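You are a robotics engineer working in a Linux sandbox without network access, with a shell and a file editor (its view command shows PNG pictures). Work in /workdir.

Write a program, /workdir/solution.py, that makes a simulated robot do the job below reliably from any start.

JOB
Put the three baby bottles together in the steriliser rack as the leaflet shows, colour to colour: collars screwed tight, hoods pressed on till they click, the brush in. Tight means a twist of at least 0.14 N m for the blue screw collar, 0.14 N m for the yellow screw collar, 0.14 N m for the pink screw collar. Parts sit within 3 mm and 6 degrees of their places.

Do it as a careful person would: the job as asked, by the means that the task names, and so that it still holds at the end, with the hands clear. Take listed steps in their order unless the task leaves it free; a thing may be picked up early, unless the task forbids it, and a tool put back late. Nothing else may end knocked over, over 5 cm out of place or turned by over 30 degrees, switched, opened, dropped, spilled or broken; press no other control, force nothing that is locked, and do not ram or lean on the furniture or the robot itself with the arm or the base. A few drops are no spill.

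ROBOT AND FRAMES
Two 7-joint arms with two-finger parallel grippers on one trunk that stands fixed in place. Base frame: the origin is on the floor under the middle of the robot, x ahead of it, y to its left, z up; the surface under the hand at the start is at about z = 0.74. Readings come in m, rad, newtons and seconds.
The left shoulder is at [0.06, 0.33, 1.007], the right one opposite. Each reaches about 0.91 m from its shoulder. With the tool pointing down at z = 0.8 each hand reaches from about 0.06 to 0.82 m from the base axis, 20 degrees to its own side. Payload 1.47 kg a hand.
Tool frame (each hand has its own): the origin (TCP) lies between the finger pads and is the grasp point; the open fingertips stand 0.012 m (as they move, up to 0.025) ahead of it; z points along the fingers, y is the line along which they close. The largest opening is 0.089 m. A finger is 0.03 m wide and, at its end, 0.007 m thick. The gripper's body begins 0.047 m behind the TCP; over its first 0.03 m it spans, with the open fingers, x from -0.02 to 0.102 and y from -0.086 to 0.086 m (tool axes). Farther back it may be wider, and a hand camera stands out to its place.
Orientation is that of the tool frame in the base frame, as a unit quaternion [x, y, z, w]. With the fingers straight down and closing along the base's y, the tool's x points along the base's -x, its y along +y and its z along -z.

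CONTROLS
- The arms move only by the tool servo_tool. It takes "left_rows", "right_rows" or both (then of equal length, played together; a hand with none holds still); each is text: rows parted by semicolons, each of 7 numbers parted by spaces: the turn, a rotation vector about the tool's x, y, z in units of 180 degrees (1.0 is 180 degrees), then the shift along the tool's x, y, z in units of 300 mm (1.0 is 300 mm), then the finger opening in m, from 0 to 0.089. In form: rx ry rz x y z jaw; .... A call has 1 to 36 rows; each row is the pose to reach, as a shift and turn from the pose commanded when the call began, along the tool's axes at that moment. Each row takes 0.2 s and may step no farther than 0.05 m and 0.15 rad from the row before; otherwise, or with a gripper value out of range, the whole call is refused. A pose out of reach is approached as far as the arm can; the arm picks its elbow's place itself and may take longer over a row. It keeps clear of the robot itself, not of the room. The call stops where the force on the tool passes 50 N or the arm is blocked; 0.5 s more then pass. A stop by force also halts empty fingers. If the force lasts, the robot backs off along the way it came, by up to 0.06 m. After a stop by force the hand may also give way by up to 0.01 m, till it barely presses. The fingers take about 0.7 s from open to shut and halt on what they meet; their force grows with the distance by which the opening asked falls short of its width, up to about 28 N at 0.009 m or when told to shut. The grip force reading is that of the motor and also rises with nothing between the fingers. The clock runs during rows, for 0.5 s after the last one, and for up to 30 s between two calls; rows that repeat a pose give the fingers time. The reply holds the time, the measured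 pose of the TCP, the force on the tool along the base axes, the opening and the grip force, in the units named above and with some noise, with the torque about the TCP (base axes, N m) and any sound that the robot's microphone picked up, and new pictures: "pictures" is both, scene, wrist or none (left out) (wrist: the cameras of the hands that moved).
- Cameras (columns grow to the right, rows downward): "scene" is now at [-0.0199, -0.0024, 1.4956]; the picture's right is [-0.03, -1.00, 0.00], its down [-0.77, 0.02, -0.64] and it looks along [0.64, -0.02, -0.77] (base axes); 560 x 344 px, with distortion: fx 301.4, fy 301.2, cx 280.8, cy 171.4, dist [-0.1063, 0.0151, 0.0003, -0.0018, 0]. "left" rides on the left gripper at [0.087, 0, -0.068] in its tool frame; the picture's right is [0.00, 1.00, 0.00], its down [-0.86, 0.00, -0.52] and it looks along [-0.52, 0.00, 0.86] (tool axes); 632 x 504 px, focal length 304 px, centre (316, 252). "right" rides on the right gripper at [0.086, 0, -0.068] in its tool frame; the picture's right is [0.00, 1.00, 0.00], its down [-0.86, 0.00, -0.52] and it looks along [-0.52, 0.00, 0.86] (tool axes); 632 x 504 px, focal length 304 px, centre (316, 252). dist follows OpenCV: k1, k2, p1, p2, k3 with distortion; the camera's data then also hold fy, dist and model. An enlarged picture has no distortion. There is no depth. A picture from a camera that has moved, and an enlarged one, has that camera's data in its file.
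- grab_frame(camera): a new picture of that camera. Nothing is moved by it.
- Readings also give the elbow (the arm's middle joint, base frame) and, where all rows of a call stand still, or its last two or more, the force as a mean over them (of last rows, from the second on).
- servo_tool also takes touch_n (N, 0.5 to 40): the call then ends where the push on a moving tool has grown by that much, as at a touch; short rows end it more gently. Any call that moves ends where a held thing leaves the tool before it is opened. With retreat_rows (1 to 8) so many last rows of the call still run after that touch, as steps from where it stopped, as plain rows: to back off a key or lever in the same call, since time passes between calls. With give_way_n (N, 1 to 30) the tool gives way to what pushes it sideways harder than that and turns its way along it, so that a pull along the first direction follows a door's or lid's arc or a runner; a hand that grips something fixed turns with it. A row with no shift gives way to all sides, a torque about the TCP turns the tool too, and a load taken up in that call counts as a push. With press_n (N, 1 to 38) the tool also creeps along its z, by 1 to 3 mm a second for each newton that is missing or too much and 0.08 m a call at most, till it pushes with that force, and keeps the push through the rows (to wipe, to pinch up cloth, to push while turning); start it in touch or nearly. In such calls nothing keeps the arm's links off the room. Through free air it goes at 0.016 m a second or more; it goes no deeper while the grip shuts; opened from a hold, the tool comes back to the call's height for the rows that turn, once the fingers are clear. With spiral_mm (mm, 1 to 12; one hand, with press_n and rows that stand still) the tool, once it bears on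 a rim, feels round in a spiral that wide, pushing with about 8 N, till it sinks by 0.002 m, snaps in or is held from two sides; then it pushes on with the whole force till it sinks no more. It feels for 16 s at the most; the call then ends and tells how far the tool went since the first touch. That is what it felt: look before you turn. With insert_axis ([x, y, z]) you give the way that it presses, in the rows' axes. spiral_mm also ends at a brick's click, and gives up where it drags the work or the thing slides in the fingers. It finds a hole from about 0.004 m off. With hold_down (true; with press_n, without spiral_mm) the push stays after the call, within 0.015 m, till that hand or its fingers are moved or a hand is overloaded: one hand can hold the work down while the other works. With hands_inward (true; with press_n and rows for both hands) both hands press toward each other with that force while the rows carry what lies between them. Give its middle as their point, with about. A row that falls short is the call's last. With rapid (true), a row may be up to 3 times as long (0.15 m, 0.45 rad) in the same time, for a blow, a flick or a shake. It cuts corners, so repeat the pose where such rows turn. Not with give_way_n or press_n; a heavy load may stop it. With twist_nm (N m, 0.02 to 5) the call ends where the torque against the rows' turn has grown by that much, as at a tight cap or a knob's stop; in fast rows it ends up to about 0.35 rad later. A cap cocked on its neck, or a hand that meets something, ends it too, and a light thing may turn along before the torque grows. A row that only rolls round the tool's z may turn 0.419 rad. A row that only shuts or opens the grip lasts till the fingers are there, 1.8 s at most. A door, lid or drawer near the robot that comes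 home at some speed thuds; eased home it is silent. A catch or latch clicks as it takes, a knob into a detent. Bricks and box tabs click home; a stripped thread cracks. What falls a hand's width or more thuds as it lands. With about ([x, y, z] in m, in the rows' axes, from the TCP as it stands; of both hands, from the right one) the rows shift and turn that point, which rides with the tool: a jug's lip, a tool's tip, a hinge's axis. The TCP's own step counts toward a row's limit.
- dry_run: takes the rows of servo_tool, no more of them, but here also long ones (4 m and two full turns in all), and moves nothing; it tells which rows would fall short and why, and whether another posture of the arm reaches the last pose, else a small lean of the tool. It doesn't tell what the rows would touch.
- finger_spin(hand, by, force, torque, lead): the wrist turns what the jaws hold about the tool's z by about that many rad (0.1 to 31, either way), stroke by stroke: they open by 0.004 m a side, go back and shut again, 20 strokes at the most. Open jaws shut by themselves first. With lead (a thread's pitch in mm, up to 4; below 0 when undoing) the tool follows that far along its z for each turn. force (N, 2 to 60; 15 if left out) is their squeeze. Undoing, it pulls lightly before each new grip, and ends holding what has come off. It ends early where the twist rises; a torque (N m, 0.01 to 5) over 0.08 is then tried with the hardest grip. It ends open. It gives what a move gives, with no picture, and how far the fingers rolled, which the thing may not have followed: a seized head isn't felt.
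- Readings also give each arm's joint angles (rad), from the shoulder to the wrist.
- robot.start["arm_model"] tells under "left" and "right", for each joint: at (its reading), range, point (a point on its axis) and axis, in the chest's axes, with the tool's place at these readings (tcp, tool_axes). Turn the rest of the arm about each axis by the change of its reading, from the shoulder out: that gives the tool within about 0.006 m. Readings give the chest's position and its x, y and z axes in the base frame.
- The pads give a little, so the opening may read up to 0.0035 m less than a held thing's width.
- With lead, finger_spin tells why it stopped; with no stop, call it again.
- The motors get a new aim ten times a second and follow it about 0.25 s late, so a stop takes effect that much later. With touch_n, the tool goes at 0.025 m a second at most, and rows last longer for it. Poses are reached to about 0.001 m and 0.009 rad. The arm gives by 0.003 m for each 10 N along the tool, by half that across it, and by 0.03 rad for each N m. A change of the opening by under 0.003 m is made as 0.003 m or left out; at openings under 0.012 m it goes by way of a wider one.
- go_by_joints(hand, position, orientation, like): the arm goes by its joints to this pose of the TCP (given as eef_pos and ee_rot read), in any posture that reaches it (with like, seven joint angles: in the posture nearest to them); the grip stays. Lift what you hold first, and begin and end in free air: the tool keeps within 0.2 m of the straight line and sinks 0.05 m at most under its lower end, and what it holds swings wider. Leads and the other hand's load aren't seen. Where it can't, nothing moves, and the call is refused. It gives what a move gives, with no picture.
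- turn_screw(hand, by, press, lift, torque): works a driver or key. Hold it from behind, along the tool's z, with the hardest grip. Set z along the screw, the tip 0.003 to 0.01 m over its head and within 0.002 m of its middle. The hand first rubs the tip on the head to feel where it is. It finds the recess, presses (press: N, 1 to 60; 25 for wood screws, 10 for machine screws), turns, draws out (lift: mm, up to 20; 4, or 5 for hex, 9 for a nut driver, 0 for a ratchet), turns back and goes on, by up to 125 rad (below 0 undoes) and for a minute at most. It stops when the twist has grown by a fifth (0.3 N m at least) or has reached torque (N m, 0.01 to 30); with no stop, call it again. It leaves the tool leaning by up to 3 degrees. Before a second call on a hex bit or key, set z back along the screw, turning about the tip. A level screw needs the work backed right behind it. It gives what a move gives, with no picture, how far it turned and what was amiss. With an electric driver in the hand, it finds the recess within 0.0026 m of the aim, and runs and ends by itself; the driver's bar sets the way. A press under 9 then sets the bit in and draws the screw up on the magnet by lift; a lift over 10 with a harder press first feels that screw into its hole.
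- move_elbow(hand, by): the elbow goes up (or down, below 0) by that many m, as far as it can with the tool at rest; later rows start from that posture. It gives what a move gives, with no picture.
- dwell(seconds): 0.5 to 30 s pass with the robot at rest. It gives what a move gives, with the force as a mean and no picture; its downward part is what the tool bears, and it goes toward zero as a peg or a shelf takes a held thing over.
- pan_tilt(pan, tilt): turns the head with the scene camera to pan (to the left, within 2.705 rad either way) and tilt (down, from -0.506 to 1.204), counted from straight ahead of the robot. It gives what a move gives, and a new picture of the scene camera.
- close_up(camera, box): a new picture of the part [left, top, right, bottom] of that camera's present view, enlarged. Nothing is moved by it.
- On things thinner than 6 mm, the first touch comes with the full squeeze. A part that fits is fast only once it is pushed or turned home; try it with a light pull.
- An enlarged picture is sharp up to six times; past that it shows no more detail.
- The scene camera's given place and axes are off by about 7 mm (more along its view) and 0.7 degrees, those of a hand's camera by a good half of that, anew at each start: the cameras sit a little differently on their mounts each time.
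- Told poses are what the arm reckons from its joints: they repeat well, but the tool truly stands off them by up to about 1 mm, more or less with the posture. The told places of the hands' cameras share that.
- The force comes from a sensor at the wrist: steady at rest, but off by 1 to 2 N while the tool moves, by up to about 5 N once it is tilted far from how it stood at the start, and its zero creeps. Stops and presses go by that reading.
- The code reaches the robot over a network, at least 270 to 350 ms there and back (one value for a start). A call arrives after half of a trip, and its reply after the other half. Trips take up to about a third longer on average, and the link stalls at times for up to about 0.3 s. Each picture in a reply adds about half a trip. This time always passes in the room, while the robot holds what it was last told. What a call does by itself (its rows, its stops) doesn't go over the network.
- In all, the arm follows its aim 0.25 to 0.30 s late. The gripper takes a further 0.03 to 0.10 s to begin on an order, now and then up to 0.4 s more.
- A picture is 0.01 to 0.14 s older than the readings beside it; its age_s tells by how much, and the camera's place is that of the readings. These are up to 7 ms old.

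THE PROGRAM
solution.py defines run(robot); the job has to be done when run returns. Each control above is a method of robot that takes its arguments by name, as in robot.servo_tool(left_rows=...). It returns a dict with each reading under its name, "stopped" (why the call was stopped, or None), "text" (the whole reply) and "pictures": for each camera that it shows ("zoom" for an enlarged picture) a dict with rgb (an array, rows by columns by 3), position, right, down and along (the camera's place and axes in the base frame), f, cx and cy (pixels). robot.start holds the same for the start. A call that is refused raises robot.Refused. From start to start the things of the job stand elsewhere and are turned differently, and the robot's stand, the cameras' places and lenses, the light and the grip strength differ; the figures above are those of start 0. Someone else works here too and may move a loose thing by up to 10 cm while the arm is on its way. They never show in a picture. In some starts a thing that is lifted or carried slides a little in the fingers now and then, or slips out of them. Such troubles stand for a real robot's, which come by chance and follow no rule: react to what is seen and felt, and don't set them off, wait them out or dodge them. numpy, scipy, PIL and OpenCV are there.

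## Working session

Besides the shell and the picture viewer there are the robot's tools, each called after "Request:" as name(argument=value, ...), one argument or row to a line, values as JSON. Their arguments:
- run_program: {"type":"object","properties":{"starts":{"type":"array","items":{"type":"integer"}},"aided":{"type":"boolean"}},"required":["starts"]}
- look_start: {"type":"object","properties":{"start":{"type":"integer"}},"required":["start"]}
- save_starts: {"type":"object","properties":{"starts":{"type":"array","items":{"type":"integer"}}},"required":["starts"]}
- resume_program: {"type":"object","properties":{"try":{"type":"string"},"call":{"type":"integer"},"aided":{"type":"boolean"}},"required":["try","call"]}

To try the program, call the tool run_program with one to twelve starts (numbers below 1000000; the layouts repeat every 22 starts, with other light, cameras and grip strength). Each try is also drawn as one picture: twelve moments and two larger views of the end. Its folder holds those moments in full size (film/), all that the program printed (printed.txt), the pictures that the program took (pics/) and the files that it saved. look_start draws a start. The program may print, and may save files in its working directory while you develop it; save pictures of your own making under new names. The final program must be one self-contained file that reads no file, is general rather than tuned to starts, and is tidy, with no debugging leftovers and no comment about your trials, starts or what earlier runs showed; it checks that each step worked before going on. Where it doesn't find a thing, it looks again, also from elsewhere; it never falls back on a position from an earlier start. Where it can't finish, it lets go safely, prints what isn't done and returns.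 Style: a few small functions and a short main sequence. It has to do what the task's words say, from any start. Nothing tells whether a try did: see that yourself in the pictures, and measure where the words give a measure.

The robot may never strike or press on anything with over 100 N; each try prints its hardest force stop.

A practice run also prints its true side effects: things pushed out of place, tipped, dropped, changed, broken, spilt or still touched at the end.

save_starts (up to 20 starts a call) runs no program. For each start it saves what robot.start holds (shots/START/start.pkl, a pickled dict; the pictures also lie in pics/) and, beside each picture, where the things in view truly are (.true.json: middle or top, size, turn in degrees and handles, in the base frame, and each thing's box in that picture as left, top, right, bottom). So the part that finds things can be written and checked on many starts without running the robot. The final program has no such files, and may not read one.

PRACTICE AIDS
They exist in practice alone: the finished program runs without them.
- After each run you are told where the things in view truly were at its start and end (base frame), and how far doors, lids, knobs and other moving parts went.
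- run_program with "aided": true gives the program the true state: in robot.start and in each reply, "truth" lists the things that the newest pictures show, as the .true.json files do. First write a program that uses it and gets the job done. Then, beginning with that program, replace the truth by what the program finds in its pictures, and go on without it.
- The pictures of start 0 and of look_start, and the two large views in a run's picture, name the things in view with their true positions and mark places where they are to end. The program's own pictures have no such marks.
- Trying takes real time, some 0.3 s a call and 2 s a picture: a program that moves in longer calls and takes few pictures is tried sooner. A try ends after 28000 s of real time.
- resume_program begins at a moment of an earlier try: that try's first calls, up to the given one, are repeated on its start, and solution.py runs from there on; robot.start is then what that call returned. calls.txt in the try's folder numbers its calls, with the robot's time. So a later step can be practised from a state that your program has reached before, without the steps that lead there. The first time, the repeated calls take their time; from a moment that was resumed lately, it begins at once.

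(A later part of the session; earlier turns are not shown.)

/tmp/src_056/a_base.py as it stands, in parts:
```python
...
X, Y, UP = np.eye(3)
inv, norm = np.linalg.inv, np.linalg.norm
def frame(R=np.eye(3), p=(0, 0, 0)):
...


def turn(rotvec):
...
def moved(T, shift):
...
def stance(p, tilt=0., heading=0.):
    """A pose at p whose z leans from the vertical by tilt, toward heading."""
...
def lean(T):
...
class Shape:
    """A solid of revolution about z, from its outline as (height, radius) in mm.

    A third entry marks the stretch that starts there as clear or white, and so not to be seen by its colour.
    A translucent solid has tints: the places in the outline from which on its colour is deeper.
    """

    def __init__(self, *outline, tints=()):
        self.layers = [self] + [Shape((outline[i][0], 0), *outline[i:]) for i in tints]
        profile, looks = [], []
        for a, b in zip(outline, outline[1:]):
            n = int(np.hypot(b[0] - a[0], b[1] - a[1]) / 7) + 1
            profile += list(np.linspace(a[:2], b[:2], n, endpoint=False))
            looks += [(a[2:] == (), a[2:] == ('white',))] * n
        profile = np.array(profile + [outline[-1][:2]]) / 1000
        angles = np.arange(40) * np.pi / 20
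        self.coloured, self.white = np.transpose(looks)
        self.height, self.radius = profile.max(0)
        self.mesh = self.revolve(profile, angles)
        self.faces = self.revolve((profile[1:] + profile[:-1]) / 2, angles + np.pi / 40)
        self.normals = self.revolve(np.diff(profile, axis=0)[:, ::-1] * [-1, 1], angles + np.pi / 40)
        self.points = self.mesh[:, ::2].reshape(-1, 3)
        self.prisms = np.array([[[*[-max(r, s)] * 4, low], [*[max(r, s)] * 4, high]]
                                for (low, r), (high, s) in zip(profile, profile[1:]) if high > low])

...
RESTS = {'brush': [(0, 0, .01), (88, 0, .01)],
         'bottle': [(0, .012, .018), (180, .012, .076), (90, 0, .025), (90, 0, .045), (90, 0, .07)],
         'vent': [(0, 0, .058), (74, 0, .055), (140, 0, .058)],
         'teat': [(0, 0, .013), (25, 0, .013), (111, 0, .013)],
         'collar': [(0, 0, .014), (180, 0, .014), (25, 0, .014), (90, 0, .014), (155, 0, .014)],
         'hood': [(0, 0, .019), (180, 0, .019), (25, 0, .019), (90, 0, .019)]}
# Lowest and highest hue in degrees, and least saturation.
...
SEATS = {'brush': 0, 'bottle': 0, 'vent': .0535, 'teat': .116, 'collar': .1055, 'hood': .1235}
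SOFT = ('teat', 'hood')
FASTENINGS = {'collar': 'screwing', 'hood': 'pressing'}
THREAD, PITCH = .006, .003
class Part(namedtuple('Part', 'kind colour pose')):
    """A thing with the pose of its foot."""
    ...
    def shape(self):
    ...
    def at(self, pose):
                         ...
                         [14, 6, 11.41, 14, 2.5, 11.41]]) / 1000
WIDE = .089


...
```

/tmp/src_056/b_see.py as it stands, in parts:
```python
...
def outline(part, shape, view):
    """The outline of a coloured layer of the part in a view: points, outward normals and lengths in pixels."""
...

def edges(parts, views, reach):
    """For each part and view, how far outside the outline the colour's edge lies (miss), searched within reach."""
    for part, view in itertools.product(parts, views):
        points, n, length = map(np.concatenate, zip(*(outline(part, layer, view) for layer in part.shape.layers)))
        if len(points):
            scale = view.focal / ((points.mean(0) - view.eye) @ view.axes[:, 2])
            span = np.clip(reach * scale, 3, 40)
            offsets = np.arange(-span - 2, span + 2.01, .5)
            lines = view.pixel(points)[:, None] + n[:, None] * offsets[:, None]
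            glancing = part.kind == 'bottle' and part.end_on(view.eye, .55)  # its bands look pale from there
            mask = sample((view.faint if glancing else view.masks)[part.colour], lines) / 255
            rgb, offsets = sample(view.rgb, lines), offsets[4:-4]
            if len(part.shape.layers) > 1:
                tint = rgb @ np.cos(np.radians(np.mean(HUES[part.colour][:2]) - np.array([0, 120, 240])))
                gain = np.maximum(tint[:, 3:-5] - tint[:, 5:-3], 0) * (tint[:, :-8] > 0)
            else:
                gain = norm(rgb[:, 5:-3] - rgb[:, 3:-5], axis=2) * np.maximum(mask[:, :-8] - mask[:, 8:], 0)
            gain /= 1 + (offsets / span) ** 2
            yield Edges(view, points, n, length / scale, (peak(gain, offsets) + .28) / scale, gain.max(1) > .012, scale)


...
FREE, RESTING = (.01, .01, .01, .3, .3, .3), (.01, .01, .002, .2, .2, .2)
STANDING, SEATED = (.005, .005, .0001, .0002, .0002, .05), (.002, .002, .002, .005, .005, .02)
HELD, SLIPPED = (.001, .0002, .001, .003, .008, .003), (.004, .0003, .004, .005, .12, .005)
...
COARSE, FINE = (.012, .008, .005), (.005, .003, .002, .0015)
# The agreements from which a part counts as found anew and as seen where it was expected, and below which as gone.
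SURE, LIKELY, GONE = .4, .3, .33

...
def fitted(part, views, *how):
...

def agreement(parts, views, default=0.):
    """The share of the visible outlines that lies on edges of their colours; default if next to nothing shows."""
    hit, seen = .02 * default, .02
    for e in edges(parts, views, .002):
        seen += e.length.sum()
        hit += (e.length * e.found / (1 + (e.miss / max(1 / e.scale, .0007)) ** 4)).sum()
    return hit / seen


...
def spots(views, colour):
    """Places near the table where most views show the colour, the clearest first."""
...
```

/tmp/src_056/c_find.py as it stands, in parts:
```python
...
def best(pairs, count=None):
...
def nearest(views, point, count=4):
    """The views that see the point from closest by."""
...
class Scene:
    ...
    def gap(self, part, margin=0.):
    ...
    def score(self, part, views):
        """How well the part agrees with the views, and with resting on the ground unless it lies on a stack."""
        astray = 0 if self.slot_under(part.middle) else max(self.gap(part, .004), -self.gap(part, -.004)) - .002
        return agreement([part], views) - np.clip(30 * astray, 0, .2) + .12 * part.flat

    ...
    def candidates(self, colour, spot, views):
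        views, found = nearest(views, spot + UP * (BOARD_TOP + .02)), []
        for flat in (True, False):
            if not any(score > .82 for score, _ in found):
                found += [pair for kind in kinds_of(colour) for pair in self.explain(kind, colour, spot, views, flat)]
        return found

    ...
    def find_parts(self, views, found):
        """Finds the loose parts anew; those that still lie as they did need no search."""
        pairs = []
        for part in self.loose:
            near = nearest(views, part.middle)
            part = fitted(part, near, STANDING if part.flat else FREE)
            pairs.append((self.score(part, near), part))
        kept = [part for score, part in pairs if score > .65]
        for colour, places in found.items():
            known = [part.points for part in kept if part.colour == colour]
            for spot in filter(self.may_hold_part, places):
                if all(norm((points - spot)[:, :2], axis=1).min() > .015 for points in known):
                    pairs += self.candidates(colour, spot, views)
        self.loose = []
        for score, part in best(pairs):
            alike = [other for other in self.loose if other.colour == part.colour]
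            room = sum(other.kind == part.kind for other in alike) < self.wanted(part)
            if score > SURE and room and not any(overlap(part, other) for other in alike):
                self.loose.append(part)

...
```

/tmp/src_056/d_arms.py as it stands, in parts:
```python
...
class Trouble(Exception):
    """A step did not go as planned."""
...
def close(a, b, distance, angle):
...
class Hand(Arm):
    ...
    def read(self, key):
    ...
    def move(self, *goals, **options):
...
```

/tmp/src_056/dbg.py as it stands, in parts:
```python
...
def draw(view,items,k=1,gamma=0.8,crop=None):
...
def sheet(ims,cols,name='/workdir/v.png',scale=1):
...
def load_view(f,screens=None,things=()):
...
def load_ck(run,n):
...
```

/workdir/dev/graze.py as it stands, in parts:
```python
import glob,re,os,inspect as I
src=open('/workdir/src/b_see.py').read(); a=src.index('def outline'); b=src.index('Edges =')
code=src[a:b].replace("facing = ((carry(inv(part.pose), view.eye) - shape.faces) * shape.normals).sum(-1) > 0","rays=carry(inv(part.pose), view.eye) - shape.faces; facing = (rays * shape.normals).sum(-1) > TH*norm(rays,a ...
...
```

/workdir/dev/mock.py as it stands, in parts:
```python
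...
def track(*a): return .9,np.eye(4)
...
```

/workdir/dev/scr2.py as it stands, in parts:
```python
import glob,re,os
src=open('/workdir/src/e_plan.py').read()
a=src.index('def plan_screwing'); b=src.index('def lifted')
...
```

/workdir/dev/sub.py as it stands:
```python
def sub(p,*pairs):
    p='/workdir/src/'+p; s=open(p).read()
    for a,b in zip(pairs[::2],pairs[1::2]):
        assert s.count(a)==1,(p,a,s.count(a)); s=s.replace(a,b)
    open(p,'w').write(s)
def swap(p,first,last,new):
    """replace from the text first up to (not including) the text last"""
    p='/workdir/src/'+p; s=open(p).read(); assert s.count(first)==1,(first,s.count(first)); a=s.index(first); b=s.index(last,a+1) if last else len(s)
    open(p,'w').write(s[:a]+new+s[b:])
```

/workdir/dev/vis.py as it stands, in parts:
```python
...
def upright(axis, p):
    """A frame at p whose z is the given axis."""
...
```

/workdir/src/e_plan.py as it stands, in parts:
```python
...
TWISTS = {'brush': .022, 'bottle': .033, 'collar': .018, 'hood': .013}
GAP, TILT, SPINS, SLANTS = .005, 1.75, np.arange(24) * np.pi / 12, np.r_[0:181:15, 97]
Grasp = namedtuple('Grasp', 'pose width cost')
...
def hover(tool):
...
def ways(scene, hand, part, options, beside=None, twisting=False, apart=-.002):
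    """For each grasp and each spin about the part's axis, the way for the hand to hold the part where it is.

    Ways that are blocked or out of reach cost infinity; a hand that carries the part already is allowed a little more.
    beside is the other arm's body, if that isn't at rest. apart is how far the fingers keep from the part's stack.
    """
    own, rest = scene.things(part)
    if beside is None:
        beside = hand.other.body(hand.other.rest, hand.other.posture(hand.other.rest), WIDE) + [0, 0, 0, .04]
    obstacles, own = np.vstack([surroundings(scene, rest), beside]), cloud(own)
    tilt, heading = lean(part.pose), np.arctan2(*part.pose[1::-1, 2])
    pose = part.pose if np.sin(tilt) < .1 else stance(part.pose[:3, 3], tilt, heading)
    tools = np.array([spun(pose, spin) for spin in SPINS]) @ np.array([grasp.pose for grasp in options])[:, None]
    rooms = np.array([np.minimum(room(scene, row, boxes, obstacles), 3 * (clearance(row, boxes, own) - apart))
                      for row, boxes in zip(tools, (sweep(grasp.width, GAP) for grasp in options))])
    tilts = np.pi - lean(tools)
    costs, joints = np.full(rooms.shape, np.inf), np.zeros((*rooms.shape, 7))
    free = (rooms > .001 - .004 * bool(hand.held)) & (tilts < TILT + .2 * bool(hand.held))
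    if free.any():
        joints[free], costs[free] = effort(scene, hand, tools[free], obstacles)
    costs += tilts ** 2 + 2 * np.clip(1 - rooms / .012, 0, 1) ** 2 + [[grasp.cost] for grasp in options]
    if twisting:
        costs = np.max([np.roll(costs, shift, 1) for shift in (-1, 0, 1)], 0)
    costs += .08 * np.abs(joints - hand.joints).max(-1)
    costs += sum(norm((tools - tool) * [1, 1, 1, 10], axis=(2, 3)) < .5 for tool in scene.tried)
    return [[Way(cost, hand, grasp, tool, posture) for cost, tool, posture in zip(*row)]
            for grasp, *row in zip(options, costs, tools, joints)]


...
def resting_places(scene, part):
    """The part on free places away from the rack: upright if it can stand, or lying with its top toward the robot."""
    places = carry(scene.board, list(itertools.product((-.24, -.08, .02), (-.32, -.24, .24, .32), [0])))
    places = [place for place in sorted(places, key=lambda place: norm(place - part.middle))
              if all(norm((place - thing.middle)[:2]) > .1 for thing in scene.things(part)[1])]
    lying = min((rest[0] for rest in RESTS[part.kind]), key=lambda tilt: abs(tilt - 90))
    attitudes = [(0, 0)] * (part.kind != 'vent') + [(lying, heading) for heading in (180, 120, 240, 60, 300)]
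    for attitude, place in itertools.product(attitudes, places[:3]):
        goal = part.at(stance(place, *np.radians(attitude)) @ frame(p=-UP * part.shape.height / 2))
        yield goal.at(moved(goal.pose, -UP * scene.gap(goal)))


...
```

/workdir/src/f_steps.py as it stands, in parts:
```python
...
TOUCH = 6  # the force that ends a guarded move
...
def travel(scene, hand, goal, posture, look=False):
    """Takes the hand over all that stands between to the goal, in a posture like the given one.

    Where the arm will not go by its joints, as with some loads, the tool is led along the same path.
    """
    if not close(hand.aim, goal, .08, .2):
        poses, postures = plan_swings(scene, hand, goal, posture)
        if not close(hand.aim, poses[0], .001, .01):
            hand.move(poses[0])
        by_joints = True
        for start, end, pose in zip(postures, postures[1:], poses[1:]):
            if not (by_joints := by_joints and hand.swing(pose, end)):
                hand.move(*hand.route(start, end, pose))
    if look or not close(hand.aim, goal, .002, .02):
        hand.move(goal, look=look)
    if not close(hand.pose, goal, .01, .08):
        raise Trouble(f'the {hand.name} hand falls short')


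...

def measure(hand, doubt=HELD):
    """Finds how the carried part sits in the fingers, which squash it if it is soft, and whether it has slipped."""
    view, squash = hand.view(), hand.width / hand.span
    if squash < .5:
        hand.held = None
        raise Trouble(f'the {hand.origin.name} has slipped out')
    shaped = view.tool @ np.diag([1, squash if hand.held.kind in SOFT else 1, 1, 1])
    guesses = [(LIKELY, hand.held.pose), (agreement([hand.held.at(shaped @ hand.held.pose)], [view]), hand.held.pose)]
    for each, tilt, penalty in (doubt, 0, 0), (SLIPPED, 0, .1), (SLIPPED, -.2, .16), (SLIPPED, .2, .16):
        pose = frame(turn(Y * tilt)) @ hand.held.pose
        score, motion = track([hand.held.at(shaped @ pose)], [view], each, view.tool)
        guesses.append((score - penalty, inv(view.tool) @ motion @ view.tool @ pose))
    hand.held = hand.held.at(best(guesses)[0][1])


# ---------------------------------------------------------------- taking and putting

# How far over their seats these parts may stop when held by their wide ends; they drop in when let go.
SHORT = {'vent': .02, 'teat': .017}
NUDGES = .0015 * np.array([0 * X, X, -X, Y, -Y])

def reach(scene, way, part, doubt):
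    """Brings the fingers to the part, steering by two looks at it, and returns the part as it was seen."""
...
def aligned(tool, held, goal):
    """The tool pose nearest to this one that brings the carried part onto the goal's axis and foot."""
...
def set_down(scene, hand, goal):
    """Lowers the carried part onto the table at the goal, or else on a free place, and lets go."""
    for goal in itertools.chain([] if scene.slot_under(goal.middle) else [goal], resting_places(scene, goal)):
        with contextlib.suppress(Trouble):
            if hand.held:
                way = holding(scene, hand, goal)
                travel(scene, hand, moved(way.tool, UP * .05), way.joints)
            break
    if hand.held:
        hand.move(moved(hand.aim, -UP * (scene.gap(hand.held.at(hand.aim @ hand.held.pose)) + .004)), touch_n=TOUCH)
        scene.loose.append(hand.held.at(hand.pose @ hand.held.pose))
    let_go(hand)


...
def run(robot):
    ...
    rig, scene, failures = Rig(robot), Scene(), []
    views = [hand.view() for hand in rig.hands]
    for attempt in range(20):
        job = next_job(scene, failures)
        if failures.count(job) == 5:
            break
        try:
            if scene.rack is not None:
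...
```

```bash
cd /workdir; python3 - <<'E'
exec(open('/workdir/dev/sub.py').read())
sub('b_see.py','''def edges(parts, views, reach):
    """For each part and view, how far outside the outline the colour's edge lies (miss), searched within reach."""
    for part, view in itertools.product(parts, views):
        points, n, length = map(np.concatenate, zip(*(outline(part, layer, view) for layer in part.shape.layers)))
''','''def edges(parts, views, reach, tints=True):
    """For each part and view, how far outside the outline the colour's edge lies (miss), searched within reach."""
    for part, view in itertools.product(parts, views):
        layers = part.shape.layers if tints and lean(part.pose) < 1 else [part.shape]
        points, n, length = map(np.concatenate, zip(*(outline(part, layer, view) for layer in layers)))
''','def agreement(parts, views, default=0.):','def agreement(parts, views, default=0., tints=True):',
'for e in edges(parts, views, .002):','for e in edges(parts, views, .002, tints):',
'''# The agreements from which a part counts as found anew and as seen where it was expected, and below which as gone.
SURE, LIKELY, GONE = .4, .3, .33''','''# The agreements that end a search, find a part anew and confirm it where it was expected, and below which it is gone.
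CERTAIN, SURE, LIKELY, GONE = .82, .4, .3, .33''')
sub('a_base.py',"its colour is deeper.","its colour is deeper while it is upright.",
"(25, 0, .019), (90, 0, .019)]}","(25, 0, .019), (90, 0, .019), (117, 0, .019)]}")
sub('c_find.py',"return agreement([part], views) - np.clip","return agreement([part], views, tints=False) - np.clip",
"score > .82","score > CERTAIN","if score > .65]","if score > CERTAIN]")
E
awk 'length>120' src/[a-f]_*.py
cat > dev/found.py <<'E'
import glob,re,os
from multiprocessing import Pool
def cases():
    C=[]
    for f in sorted(glob.glob('/workdir/runs/0[4-9][0-9]_start*/trace.txt')):
        run=f.split('/')[3]
        if int(run[:3])<FROM: continue
        for n in [int(x) for x in re.findall(r'survey #(\d+)',open(f).read())]:
            if not os.path.exists(f'/workdir/runs/{run}/ck_{n:04d}.pkl'): continue
            F=[g for k in range(n-5,n+1) for g in sorted(glob.glob(f'/workdir/runs/{run}/v/{k:04d}_*.pkl'))]
            T={}
            for g in F:
                for t in pickle.load(open(g,'rb'))[5] or []:
                    if t['centre'][2]<.81 and kc(t)[0] in RESTS: T[t['name'],tuple(t['centre'])]=t
            C+=[(run,n,F,t) for t in T.values() if WANT(kc(t)[0],t.get('tilt',0),n)]
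    return C
def one(c):
    run,n,F,t=c; sc,rig=load_ck(run,n); V=[load_view(f) for f in F]; kind,colour=kc(t); mid=np.array(t['centre'])
    S=[s for s in spots(V,colour) if norm((s-mid)[:2])<.05]
    P=best([p for s in S for p in sc.candidates(colour,s,V) if norm(p[1].middle-mid)<.04])
    if not P: return f'{run} {n} {colour} {kind} true {t.get("tilt",0)} NONE'
    s,p=P[0]; ok=p.kind==kind and abs(np.degrees(lean(p.pose))-t.get('tilt',0))<10
    riv=[f'{a:.2f} {b.kind} {np.degrees(lean(b.pose)):.0f}' for a,b in P if b.kind!=kind or abs(np.degrees(lean(b.pose))-t.get('tilt',0))>20][:1]
    return f'{run} {n} {colour} {kind} true {t.get("tilt",0)} -> {p.kind} {np.degrees(lean(p.pose)):.0f} {s:.2f} err {np.round((p.middle-mid)*1000,1)} {"" if ok else "WRONG"} rival {riv}'
C=cases(); print(len(C))
with Pool(2) as P:
    for l in P.imap(one,C): print(l,flush=True)
E
time (echo "FROM=45;WANT=lambda k,t,n: (k=='hood' and t>10 and (n==6 or t>45)) or (k=='collar' and t>45)"; cat dev/found.py) | src/py
```

```text
33
047_start46 6 yellow hood true 23 -> hood 24 0.93 err [ 0.7 -1.  -0.7]  rival ['0.77 hood 0']
047_start46 6 pink hood true 28 -> hood 25 0.88 err [-0.5  0.2 -0.2]  rival ['0.73 hood 0']
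047_start56 6 yellow hood true 26 -> hood 0 0.79 err [1.9 3.6 3.1] WRONG rival ['0.79 hood 0']
047_start57 6 blue hood true 22 -> hood 23 0.93 err [-0.2  1.7 -0. ]  rival ['0.67 hood 0']
047_start60 6 yellow hood true 27 -> hood 28 0.89 err [-0.5  1.   0.4]  rival ['0.74 hood 0']
055_start73 6 pink hood true 22 -> hood 22 0.94 err [-0.4  0.1 -0. ]  rival ['0.71 hood 0']
055_start79 6 blue hood true 22 -> hood 24 0.91 err [ 1.7 -0.3 -1.4]  rival ['0.78 hood 0']
055_start81 6 blue hood true 27 -> hood 28 0.93 err [-0.3  0.5 -0.9]  rival ['0.70 hood 0']
055_start81 6 yellow hood true 23 -> hood 23 0.93 err [ 0.3 -0.8 -1.1]  rival ['0.74 hood 0']
055_start85 6 blue hood true 180 -> hood 180 1.00 err [-0.2  2.1  0.6]  rival ['0.37 collar 0']
055_start85 65 blue hood true 180 -> hood 180 0.97 err [-0.9  1.9  0.5]  rival ['0.35 collar 180']
055_start85 79 blue hood true 180 -> hood 180 0.99 err [-0.2  2.   0.5]  rival ['0.39 collar 180']
055_start85 93 blue hood true 180 -> hood 180 0.95 err [-0.9  2.3  0.5]  rival ['0.31 collar 0']
055_start85 107 blue hood true 180 -> hood 180 0.99 err [-0.1  1.9  0.6]  rival ['0.37 collar 0']
056_start100 6 yellow hood true 26 -> hood 0 0.82 err [0.9 1.3 3.1] WRONG rival ['0.82 hood 0']
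056_start100 377 yellow hood true 90 -> hood 94 0.94 err [-1.2 -1.4 -0.7]  rival ['0.74 hood 180']
056_start104 6 yellow hood true 27 -> hood 28 0.86 err [-0.2  0.2 -1.3]  rival ['0.69 hood 0']
056_start107 6 blue hood true 180 -> hood 180 0.93 err [-1.5  1.3  0.6]  rival ['0.35 collar 180']
056_start107 186 blue hood true 180 -> hood 180 0.91 err [-2.4  1.5  0.6]  rival ['0.34 collar 180']
056_start85 6 blue hood true 180 -> hood 180 0.98 err [-0.2  2.2  0.6]  rival ['0.38 collar 0']
056_start85 411 blue hood true 90 -> hood 87 0.93 err [ 0.8  1.6 -0.4]  rival ['0.76 hood 0']
058_start112 6 yellow hood true 23 -> hood 24 0.94 err [ 0.6 -0.6 -1.4]  rival ['0.79 hood 0']
058_start112 6 pink hood true 28 -> hood 26 0.81 err [ 0.5 -0.   0.6]  rival ['0.77 hood 0']
058_start117 6 pink hood true 22 -> hood 23 0.96 err [-0.5  0.   0.3]  rival ['0.70 hood 0']
060_start123 6 blue hood true 22 -> hood 23 0.92 err [0.8 1.2 0.5]  rival ['0.71 hood 0']
060_start125 6 blue hood true 27 -> hood 28 0.91 err [1.4 0.1 0.4]  rival ['0.76 hood 0']
060_start125 6 yellow hood true 23 -> hood 23 0.91 err [-0.2  0.1  0.5]  rival ['0.72 hood 0']
060_start126 6 yellow hood true 27 -> hood 27 0.85 err [-0.7 -0.2 -1.9]  rival ['0.63 hood 0']
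060_start129 6 blue hood true 180 -> hood 180 0.99 err [ 0.2 -1.1  0.7]  rival ['0.37 collar 0']
060_start129 204 blue hood true 180 -> hood 180 0.92 err [ 0.4 -0.6  0.6]  rival ['0.34 collar 180']
060_start129 461 blue hood true 90 -> hood 87 0.84 err [ 1.3 -0.7 -2. ]  rival ['0.74 hood 0']
060_start129 508 blue hood true 90 -> hood 90 0.92 err [ 1.8 -1.1 -2. ]  rival ['0.74 hood 0']
060_start129 524 blue hood true 117 -> hood 115 0.91 err [ 0.7 -0.6 -0.7]  rival ['0.68 hood 0']
real	0m50.572s
user	1m32.198s
sys	0m3.409s
```

```bash
cd /workdir; grep -h "yellow hood \[" runs/047_start56/trace.txt runs/056_start100/trace.txt runs/060_start122/trace.txt runs/046_start34/trace.txt runs/055_start78/trace.txt 2>/dev/null; src/py <<'E'
import glob
ims=[]
for run in ('047_start56','056_start100','060_start122'):
    R=f'/workdir/runs/{run}/'
    sc,rig=load_ck(run,6)
    V=[load_view(f) for n in range(0,7) for f in sorted(glob.glob(R+f'v/{n:04d}_*.pkl'))]
    t=[t for v in V for t in v.truth if t['name']=='yellow bottle hood'][0]; mid=np.array(t['centre']); near=nearest(V,mid)
    res=[]
    for tilt in (0,25):
        for head in ([0] if tilt%180==0 else range(0,360,30)):
            q=Part('hood','yellow',stance(mid,*np.radians([tilt,head]))@frame(p=-UP*.0215)); q=q.at(moved(q.pose,-UP*sc.gap(q,-.004)))
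            q=fitted(q,near,STANDING if tilt%180==0 else RESTING,COARSE); q=fitted(q,near,STANDING if tilt%180==0 else FREE,COARSE[-1:]+FINE)
            res.append((sc.score(q,near),tilt,head,q))
    res.sort(key=lambda r:-r[0]); print(run,t)
    for s,tt,h,q in res[:3]+[r for r in res if r[1]==0]: print(f'  {s:.2f} agr {agreement([q],near):.2f} outer {agreement([q],near,tints=False):.2f} from {tt},{h} -> tilt {np.degrees(lean(q.pose)):.0f} head {np.degrees(np.arctan2(*q.pose[1::-1,2])):.0f} gap {sc.gap(q)*1000:.1f} {sc.gap(q,.004)*1000:.1f} {sc.gap(q,-.004)*1000:.1f}',q.middle)
    if run!='060_start122':
        for k in (0,25): ims+=[draw(v,[[r[3] for r in res if r[1]==k][0]],k=3,crop=130) for v in near]
sheet(ims,4)
E
```

```text
      yellow hood [ 0.4664 -0.44    0.7696] tilt 27
      yellow hood [ 0.4661 -0.4407  0.7685] tilt 26
      yellow hood [ 0.4658 -0.4416  0.7701] tilt 26
      yellow hood [ 0.5459 -0.4938  0.7655] tilt 91
      yellow hood [ 0.4665 -0.4412  0.7692] tilt 26
      yellow hood [ 0.4665 -0.4419  0.7692] tilt 26
      yellow hood [ 0.4667 -0.4416  0.7688] tilt 26
      yellow hood [ 0.4663 -0.4409  0.7698] tilt 26
      yellow hood [ 0.4662 -0.4409  0.7699] tilt 26
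      yellow hood [ 0.4663 -0.4409  0.7694] tilt 26
047_start56 {'name': 'yellow bottle hood', 'centre': [0.466, -0.441, 0.77], 'size': [0.049, 0.049, 0.043], 'yaw': -106.0, 'tilt': 26, 'foot_top_z': [0.736, 0.803]}
  0.81 agr 0.55 outer 0.69 from 0,0 -> tilt 0 head 168 gap -0.8 -0.8 -0.8 [ 0.4676 -0.4379  0.7727]
  0.80 agr 0.93 outer 0.95 from 25,240 -> tilt 27 head -131 gap -9.8 -12.5 -7.1 [ 0.4664 -0.44    0.7696]
  0.79 agr 0.93 outer 0.95 from 25,180 -> tilt 27 head -131 gap -9.8 -12.5 -7.0 [ 0.4664 -0.4401  0.7696]
  0.81 agr 0.55 outer 0.69 from 0,0 -> tilt 0 head 168 gap -0.8 -0.8 -0.8 [ 0.4676 -0.4379  0.7727]
056_start100 {'name': 'yellow bottle hood', 'centre': [0.466, -0.441, 0.77], 'size': [0.049, 0.049, 0.043], 'yaw': -106.0, 'tilt': 26, 'foot_top_z': [0.736, 0.803]}
  0.84 agr 0.58 outer 0.72 from 0,0 -> tilt 0 head 163 gap -0.6 -0.6 -0.6 [ 0.467  -0.4401  0.7729]
  0.78 agr 0.89 outer 0.92 from 25,240 -> tilt 26 head -134 gap -9.4 -12.1 -6.6 [ 0.4658 -0.4416  0.7701]
  0.78 agr 0.89 outer 0.92 from 25,180 -> tilt 26 head -134 gap -9.4 -12.1 -6.6 [ 0.4658 -0.4416  0.7701]
  0.84 agr 0.58 outer 0.72 from 0,0 -> tilt 0 head 163 gap -0.6 -0.6 -0.6 [ 0.467  -0.4401  0.7729]Traceback (most recent call last):
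  File "/tmp/run_16424.py", line 1646, in <module>
    sc,rig=load_ck(run,6)
           ~~~~~~~^^^^^^^
  File "/tmp/run_16424.py", line 1634, in load_ck
    c=pickle.load(open(f'/workdir/runs/{run}/ck_{n:04d}.pkl','rb')); sc=Scene(); sc.board,sc.rack,sc.leaflet,sc.done,L=c['scene']; sc.loose=[Part(*p) for p in L]
                  ~~~~^^^^^^^^^^^^^^^^^^^^^^^^^^^^^^^^^^^^^^^^^^^^
FileNotFoundError: [Errno 2] No such file or directory: '/workdir/runs/060_start122/ck_0006.pkl'
```

View /workdir/v.png

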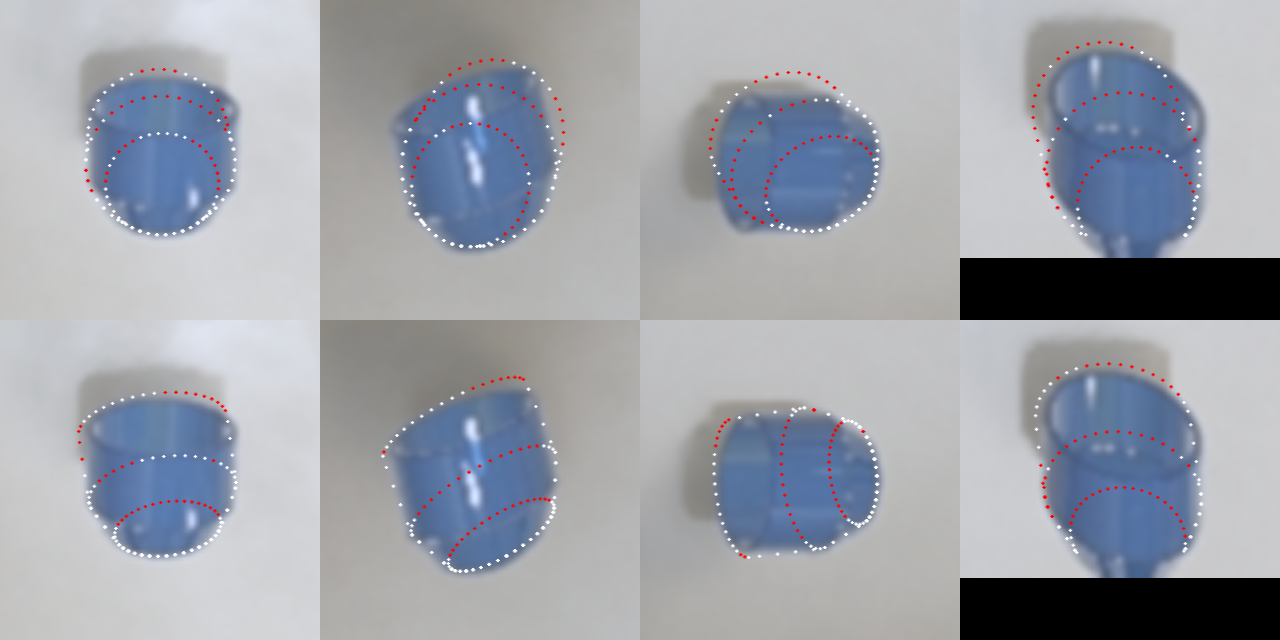

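```bash
cd /workdir; python3 - <<'E'
exec(open('/workdir/dev/sub.py').read())
sub('a_base.py',"        self.points = self.mesh[:, ::2].reshape(-1, 3)\n","        self.points = self.mesh[np.argmax(profile[:, 0] > 0) - 1:, ::2].reshape(-1, 3)  # a foot may be a mere rim\n")
sub('c_find.py',"        return agreement([part], views, tints=False) - np.clip","        shown = np.mean([agreement([part], views, tints=tints) for tints in (True, False)])\n        return shown - np.clip")
E
awk 'length>120' src/[a-f]_*.py
time (echo "FROM=45;WANT=lambda k,t,n: (k=='hood' and t>10 and (n==6 or t>45)) or (k=='collar' and t>45)"; cat dev/found.py) | src/py
```

```text
33
047_start46 6 yellow hood true 23 -> hood 24 0.93 err [ 0.7 -1.  -0.7]  rival ['0.70 hood 0']
047_start46 6 pink hood true 28 -> hood 25 0.81 err [-0.5  0.2 -0.2]  rival ['0.69 hood 0']
047_start56 6 yellow hood true 26 -> hood 26 0.92 err [-0.2  0.7 -1.6]  rival ['0.71 hood 0']
047_start57 6 blue hood true 22 -> hood 23 0.93 err [-0.2  1.7 -0. ]  rival ['0.62 hood 0']
047_start60 6 yellow hood true 27 -> hood 28 0.88 err [-0.5  1.   0.4]  rival ['0.69 hood 0']
055_start73 6 pink hood true 22 -> hood 22 0.91 err [-0.4  0.1  0. ]  rival ['0.65 hood 0']
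055_start79 6 blue hood true 22 -> hood 24 0.91 err [ 1.7 -0.3 -1.4]  rival ['0.71 hood 0']
055_start81 6 blue hood true 27 -> hood 28 0.92 err [-0.3  0.5 -0.9]  rival ['0.65 hood 0']
055_start81 6 yellow hood true 23 -> hood 23 0.92 err [ 0.3 -0.8 -1.1]  rival ['0.69 hood 0']
055_start85 6 blue hood true 180 -> hood 180 1.00 err [-0.2  2.1  0.6]  rival ['0.37 collar 0']
055_start85 65 blue hood true 180 -> hood 180 0.97 err [-0.9  1.9  0.5]  rival ['0.35 collar 180']
055_start85 79 blue hood true 180 -> hood 180 0.99 err [-0.2  2.   0.5]  rival ['0.39 collar 180']
055_start85 93 blue hood true 180 -> hood 180 0.95 err [-0.9  2.3  0.5]  rival ['0.31 collar 0']
055_start85 107 blue hood true 180 -> hood 180 0.99 err [-0.1  1.9  0.6]  rival ['0.37 collar 0']
056_start100 6 yellow hood true 26 -> hood 26 0.90 err [-0.6 -1.  -0.1]  rival ['0.74 hood 0']
056_start100 377 yellow hood true 90 -> hood 94 0.94 err [-1.2 -1.4 -0.7]  rival ['0.74 hood 180']
056_start104 6 yellow hood true 27 -> hood 28 0.84 err [-0.2  0.2 -1.3]  rival ['0.64 hood 0']
056_start107 6 blue hood true 180 -> hood 180 0.93 err [-1.5  1.3  0.6]  rival ['0.35 collar 180']
056_start107 186 blue hood true 180 -> hood 180 0.91 err [-2.4  1.5  0.6]  rival ['0.34 collar 180']
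056_start85 6 blue hood true 180 -> hood 180 0.98 err [-0.2  2.2  0.6]  rival ['0.38 collar 0']
056_start85 411 blue hood true 90 -> hood 87 0.93 err [ 0.8  1.6 -0.4]  rival ['0.74 hood 0']
058_start112 6 yellow hood true 23 -> hood 24 0.94 err [ 0.6 -0.6 -1.4]  rival ['0.71 hood 0']
058_start112 6 pink hood true 28 -> hood 26 0.74 err [ 0.5 -0.   0.6]  rival ['0.71 hood 0']
058_start117 6 pink hood true 22 -> hood 23 0.95 err [-0.5  0.   0.3]  rival ['0.64 hood 0']
060_start123 6 blue hood true 22 -> hood 23 0.91 err [0.8 1.2 0.5]  rival ['0.66 hood 0']
060_start125 6 blue hood true 27 -> hood 28 0.90 err [1.4 0.1 0.4]  rival ['0.71 hood 0']
060_start125 6 yellow hood true 23 -> hood 23 0.91 err [-0.2  0.1  0.5]  rival ['0.67 hood 0']
060_start126 6 yellow hood true 27 -> hood 27 0.84 err [-0.7 -0.2 -1.9]  rival ['0.59 hood 0']
060_start129 6 blue hood true 180 -> hood 180 0.99 err [ 0.2 -1.1  0.7]  rival ['0.37 collar 0']
060_start129 204 blue hood true 180 -> hood 180 0.92 err [ 0.4 -0.6  0.6]  rival ['0.34 collar 180']
060_start129 461 blue hood true 90 -> hood 87 0.84 err [ 1.3 -0.7 -2. ]  rival ['0.74 hood 180']
060_start129 508 blue hood true 90 -> hood 90 0.92 err [ 1.8 -1.1 -2. ]  rival ['0.72 hood 0']
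060_start129 524 blue hood true 117 -> hood 115 0.91 err [ 0.7 -0.6 -0.7]  rival ['0.64 hood 0']
real	1m1.937s
user	1m54.208s
sys	0m3.072s
```

```bash
cd /workdir; python3 - <<'E'
exec(open('/workdir/dev/sub.py').read())
swap('f_steps.py','def measure(hand','# ---------------------------------------------------------------- taking and putting','''def measure(hand, doubt=HELD):
    """Finds how the carried part sits in the fingers, which squash it if it is soft, and whether it has slipped."""
    view, held, squash = hand.view(), hand.held, hand.width / hand.span
    if squash < .5:
        hand.held = None
        raise Trouble(f'the {held.name} has slipped out')
    shaped = view.tool @ np.diag([1, squash if held.kind in SOFT else 1, 1, 1])
    guesses = [(LIKELY, held.pose), (agreement([held.at(shaped @ held.pose)], [view]), held.pose)]
    swings = np.arange(.2, 1.7 if held.kind in LONG else .3, .2)
    for each, tilt in (doubt, 0), *itertools.product([SLIPPED], [0, *swings, *-swings]):
        penalty, pose = min(.1 + .3 * abs(tilt), .3) * (each is not doubt or tilt != 0), frame(turn(Y * tilt)) @ held.pose
        if best(guesses)[0][0] + penalty < 1:
            score, motion = track([held.at(shaped @ pose)], [view], each, view.tool)
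            guesses.append((score - penalty, inv(view.tool) @ motion @ view.tool @ pose))
    hand.held = held.at(best(guesses)[0][1])
    if not close(hand.held.pose, held.pose, np.inf, .5):
        raise Trouble(f'the {held.name} has swung round in the fingers')


''')
E
sed -n '/^def measure/,/^# ---/p' src/f_steps.py | head -5
```

```text
def measure(hand, doubt=HELD):
    """Finds how the carried part sits in the fingers, which squash it if it is soft, and whether it has slipped."""
    view, held, squash = hand.view(), hand.held, hand.width / hand.span
    if squash < .5:
        hand.held = None
```

```bash
cd /workdir; python3 - <<'E'
exec(open('/workdir/dev/sub.py').read())
swap('f_steps.py','def measure(hand','# ---------------------------------------------------------------- taking and putting','''def measure(hand, doubt=HELD):
    """Finds how the carried part sits in the fingers, which squash it if it is soft, and whether it has slipped."""
    view, held, squash = hand.view(), hand.held, hand.width / hand.span
    if squash < .5:
        hand.held = None
        raise Trouble(f'the {held.name} has slipped out')
    shaped = view.tool @ np.diag([1, squash if held.kind in SOFT else 1, 1, 1])
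    guesses = [(LIKELY, held.pose), (agreement([held.at(shaped @ held.pose)], [view]), held.pose)]
    swings = np.arange(.2, 1.7 if held.kind in LONG else .3, .2)
    slips = [(SLIPPED, tilt, min(.1 + .3 * abs(tilt), .3)) for tilt in (0, *swings, *-swings)]
    for each, tilt, penalty in (doubt, 0, 0), *slips:
        if best(guesses)[0][0] + penalty < 1:
            pose = frame(turn(Y * tilt), PADS) @ moved(held.pose, -PADS)
            score, motion = track([held.at(shaped @ pose)], [view], each, view.tool)
            guesses.append((score - penalty, inv(view.tool) @ motion @ view.tool @ pose))
    hand.held = held.at(best(guesses)[0][1])
    if not close(hand.held.pose, held.pose, np.inf, .5):
        raise Trouble(f'the {held.name} has swung round in the fingers')


''')
sub('a_base.py',"SOFT = ('teat', 'hood')\n","SOFT, LONG = ('teat', 'hood'), ('brush', 'bottle', 'vent')\n",
"WIDE = .089\n","WIDE, PADS = .089, UP * .01  # the largest opening, and the point about which a carried part may swing\n")
sub('f_steps.py',"        hand.move(goal, look=look)\n    if not close(hand.pose, goal, .01, .08):","        hand.move(goal, look=look, **{'touch_n': TOUCH} if hand.held else {})\n    if not close(hand.pose, goal, .01, .08):",
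"""                travel(scene, hand, moved(way.tool, UP * .05), way.joints)
            break
""","""                travel(scene, hand, hover(way.tool), way.joints, look=True)
                measure(hand)
                hand.move(moved(aligned(way.tool, hand.held, goal), UP * .02), touch_n=TOUCH)
            break
""",
"    for attempt in range(20):","    for attempt in range(30):","failures.count(job) == 5","failures.count(job) == 7")
sub('e_plan.py',"""    lying = min((rest[0] for rest in RESTS[part.kind]), key=lambda tilt: abs(tilt - 90))
    attitudes = [(0, 0)] * (part.kind != 'vent') + [(lying, heading) for heading in (180, 120, 240, 60, 300)]
    for attitude, place in itertools.product(attitudes, places[:3]):
""","""    attitudes = [(tilt, heading) for tilt in LAYINGS[part.kind] for heading in HEADINGS[:None if tilt % 180 else 1]]
    for attitude, place in itertools.product(attitudes, places[:3]):
""",
'''    """The part on free places away from the rack: upright if it can stand, or lying with its top toward the robot."""''','''    """The part on free places away from the rack, in each way that it can be laid down."""''',
"GAP, TILT, SPINS,","""# The tilts in degrees at which each kind may be laid down, and the headings of its top; the handiest come first.
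LAYINGS = {'brush': (0, 88), 'bottle': (0, 90, 180), 'vent': (74, 140), 'teat': (0, 111), 'collar': (0, 90, 180),
           'hood': (0, 90, 180)}
HEADINGS = (180, 120, 240, 60, 300)
GAP, TILT, SPINS,""",
"    costs += sum(norm((tools - tool)","    costs += 2 * sum(norm((tools - tool)")
E
awk 'length>120' src/[a-f]_*.py; src/build dev "MOST=10" "STOP='vent'" "HOLDS['bottle']=[(55, 72, 15, 0, 0), (40, 105, 7, 0, .8), (55, 25, 12, 0, .3)]"; grep -n "hand.origin" src/*.py
```

```text
1666 lines
src/f_steps.py:153:    hand.held, hand.origin = grab(scene, way, part, STANDING if part.flat else RESTING), part
src/f_steps.py:375:            set_down(scene, hand, hand.origin)
```

Request:
resume_program(
  try="060_start123",
  call=38,
  aided=true,
)

```text
start 123: the program ran to its end; ended at 478 s after 88 calls; force stops 0; side effects: none; picture: runs/061_start123/film.png
truly, at the start (base frame, m): blue baby bottle middle [0.681, -0.145, 0.808], turned -167.0 degrees; vent tube middle [0.727, 0.208, 0.766], turned 25.0 degrees; rubber teat middle [0.791, 0.376, 0.768], turned -178.0 degrees; yellow baby bottle middle [0.705, 0.129, 0.808], turned -87.0 degrees; vent tube middle [0.633, 0.176, 0.766], turned 92.0 degrees; rubber teat middle [0.577, 0.233, 0.773], turned -161.0 degrees; pink baby bottle middle [0.861, -0.3, 0.768], turned -90.0 degrees; vent tube middle [0.504, 0.237, 0.766], turned 90.0 degrees; rubber teat middle [0.675, 0.36, 0.773], turned 134.0 degrees; teat brush middle [0.756, -0.203, 0.808], turned -5.0 degrees; blue screw collar middle [0.446, -0.09, 0.763], turned 59.0 degrees; blue bottle hood middle [0.442, -0.001, 0.769], turned 154.0 degrees; yellow screw collar middle [0.579, -0.212, 0.766], turned 154.0 degrees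; yellow bottle hood middle [0.488, -0.251, 0.773], turned -149.0 degrees; pink screw collar middle [0.674, 0.06, 0.766], turned -89.0 degrees; pink bottle hood middle [0.542, 0.374, 0.773], turned -62.0 degrees
truly, at the end (base frame, m): blue baby bottle middle [0.543, 0.099, 0.816], turned -151.0 degrees; vent tube middle [0.727, 0.208, 0.766], turned 25.0 degrees; rubber teat middle [0.791, 0.376, 0.768], turned -178.0 degrees; yellow baby bottle middle [0.543, 0.003, 0.816], turned -109.0 degrees; vent tube middle [0.633, 0.176, 0.766], turned 92.0 degrees; rubber teat middle [0.577, 0.233, 0.773], turned -161.0 degrees; pink baby bottle middle [0.952, -0.761, 0.768], turned -69.0 degrees; vent tube middle [0.504, 0.237, 0.766], turned 90.0 degrees; rubber teat middle [0.675, 0.36, 0.773], turned 134.0 degrees; teat brush middle [0.605, -0.044, 0.816], turned 13.0 degrees; blue screw collar middle [0.446, -0.09, 0.763], turned 59.0 degrees; blue bottle hood middle [0.442, -0.001, 0.769], turned 154.0 degrees; yellow screw collar middle [0.579, -0.212, 0.766], turned 154.0 degrees; yellow bottle hood middle [0.488, -0.251, 0.773], turned -149.0 degrees; pink screw collar middle [0.674, 0.06, 0.766], turned -89.0 degrees; pink bottle hood middle [0.542, 0.374, 0.773], turned -62.0 degrees
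resumed /workdir/runs/060_start123/ck_0038.pkl
Looking again: the pink bottle had to be moved first.
Looking again: stopped in row 4 (right hand): the held thing left the tool; the commanded pose is now the measured one.
Looking again: no pink bottle is to be seen.
Looking again: the fingers missed the pink bottle.
Looking again: no pink bottle is to be seen.
Looking again: no pink bottle is to be seen.
Looking again: no pink bottle is to be seen.
Not done: bottle (pink), vent (yellow), vent (pink), vent (blue), teat (yellow), teat (pink), teat (blue), collar (yellow), collar (pink), collar (blue), screwing (yellow), screwing (pink), screwing (blue), hood (yellow), hood (pink), hood (blue), pressing (yellow), pressing (pink), pressing (blue)
real 300 s, sim 478.1 s
```

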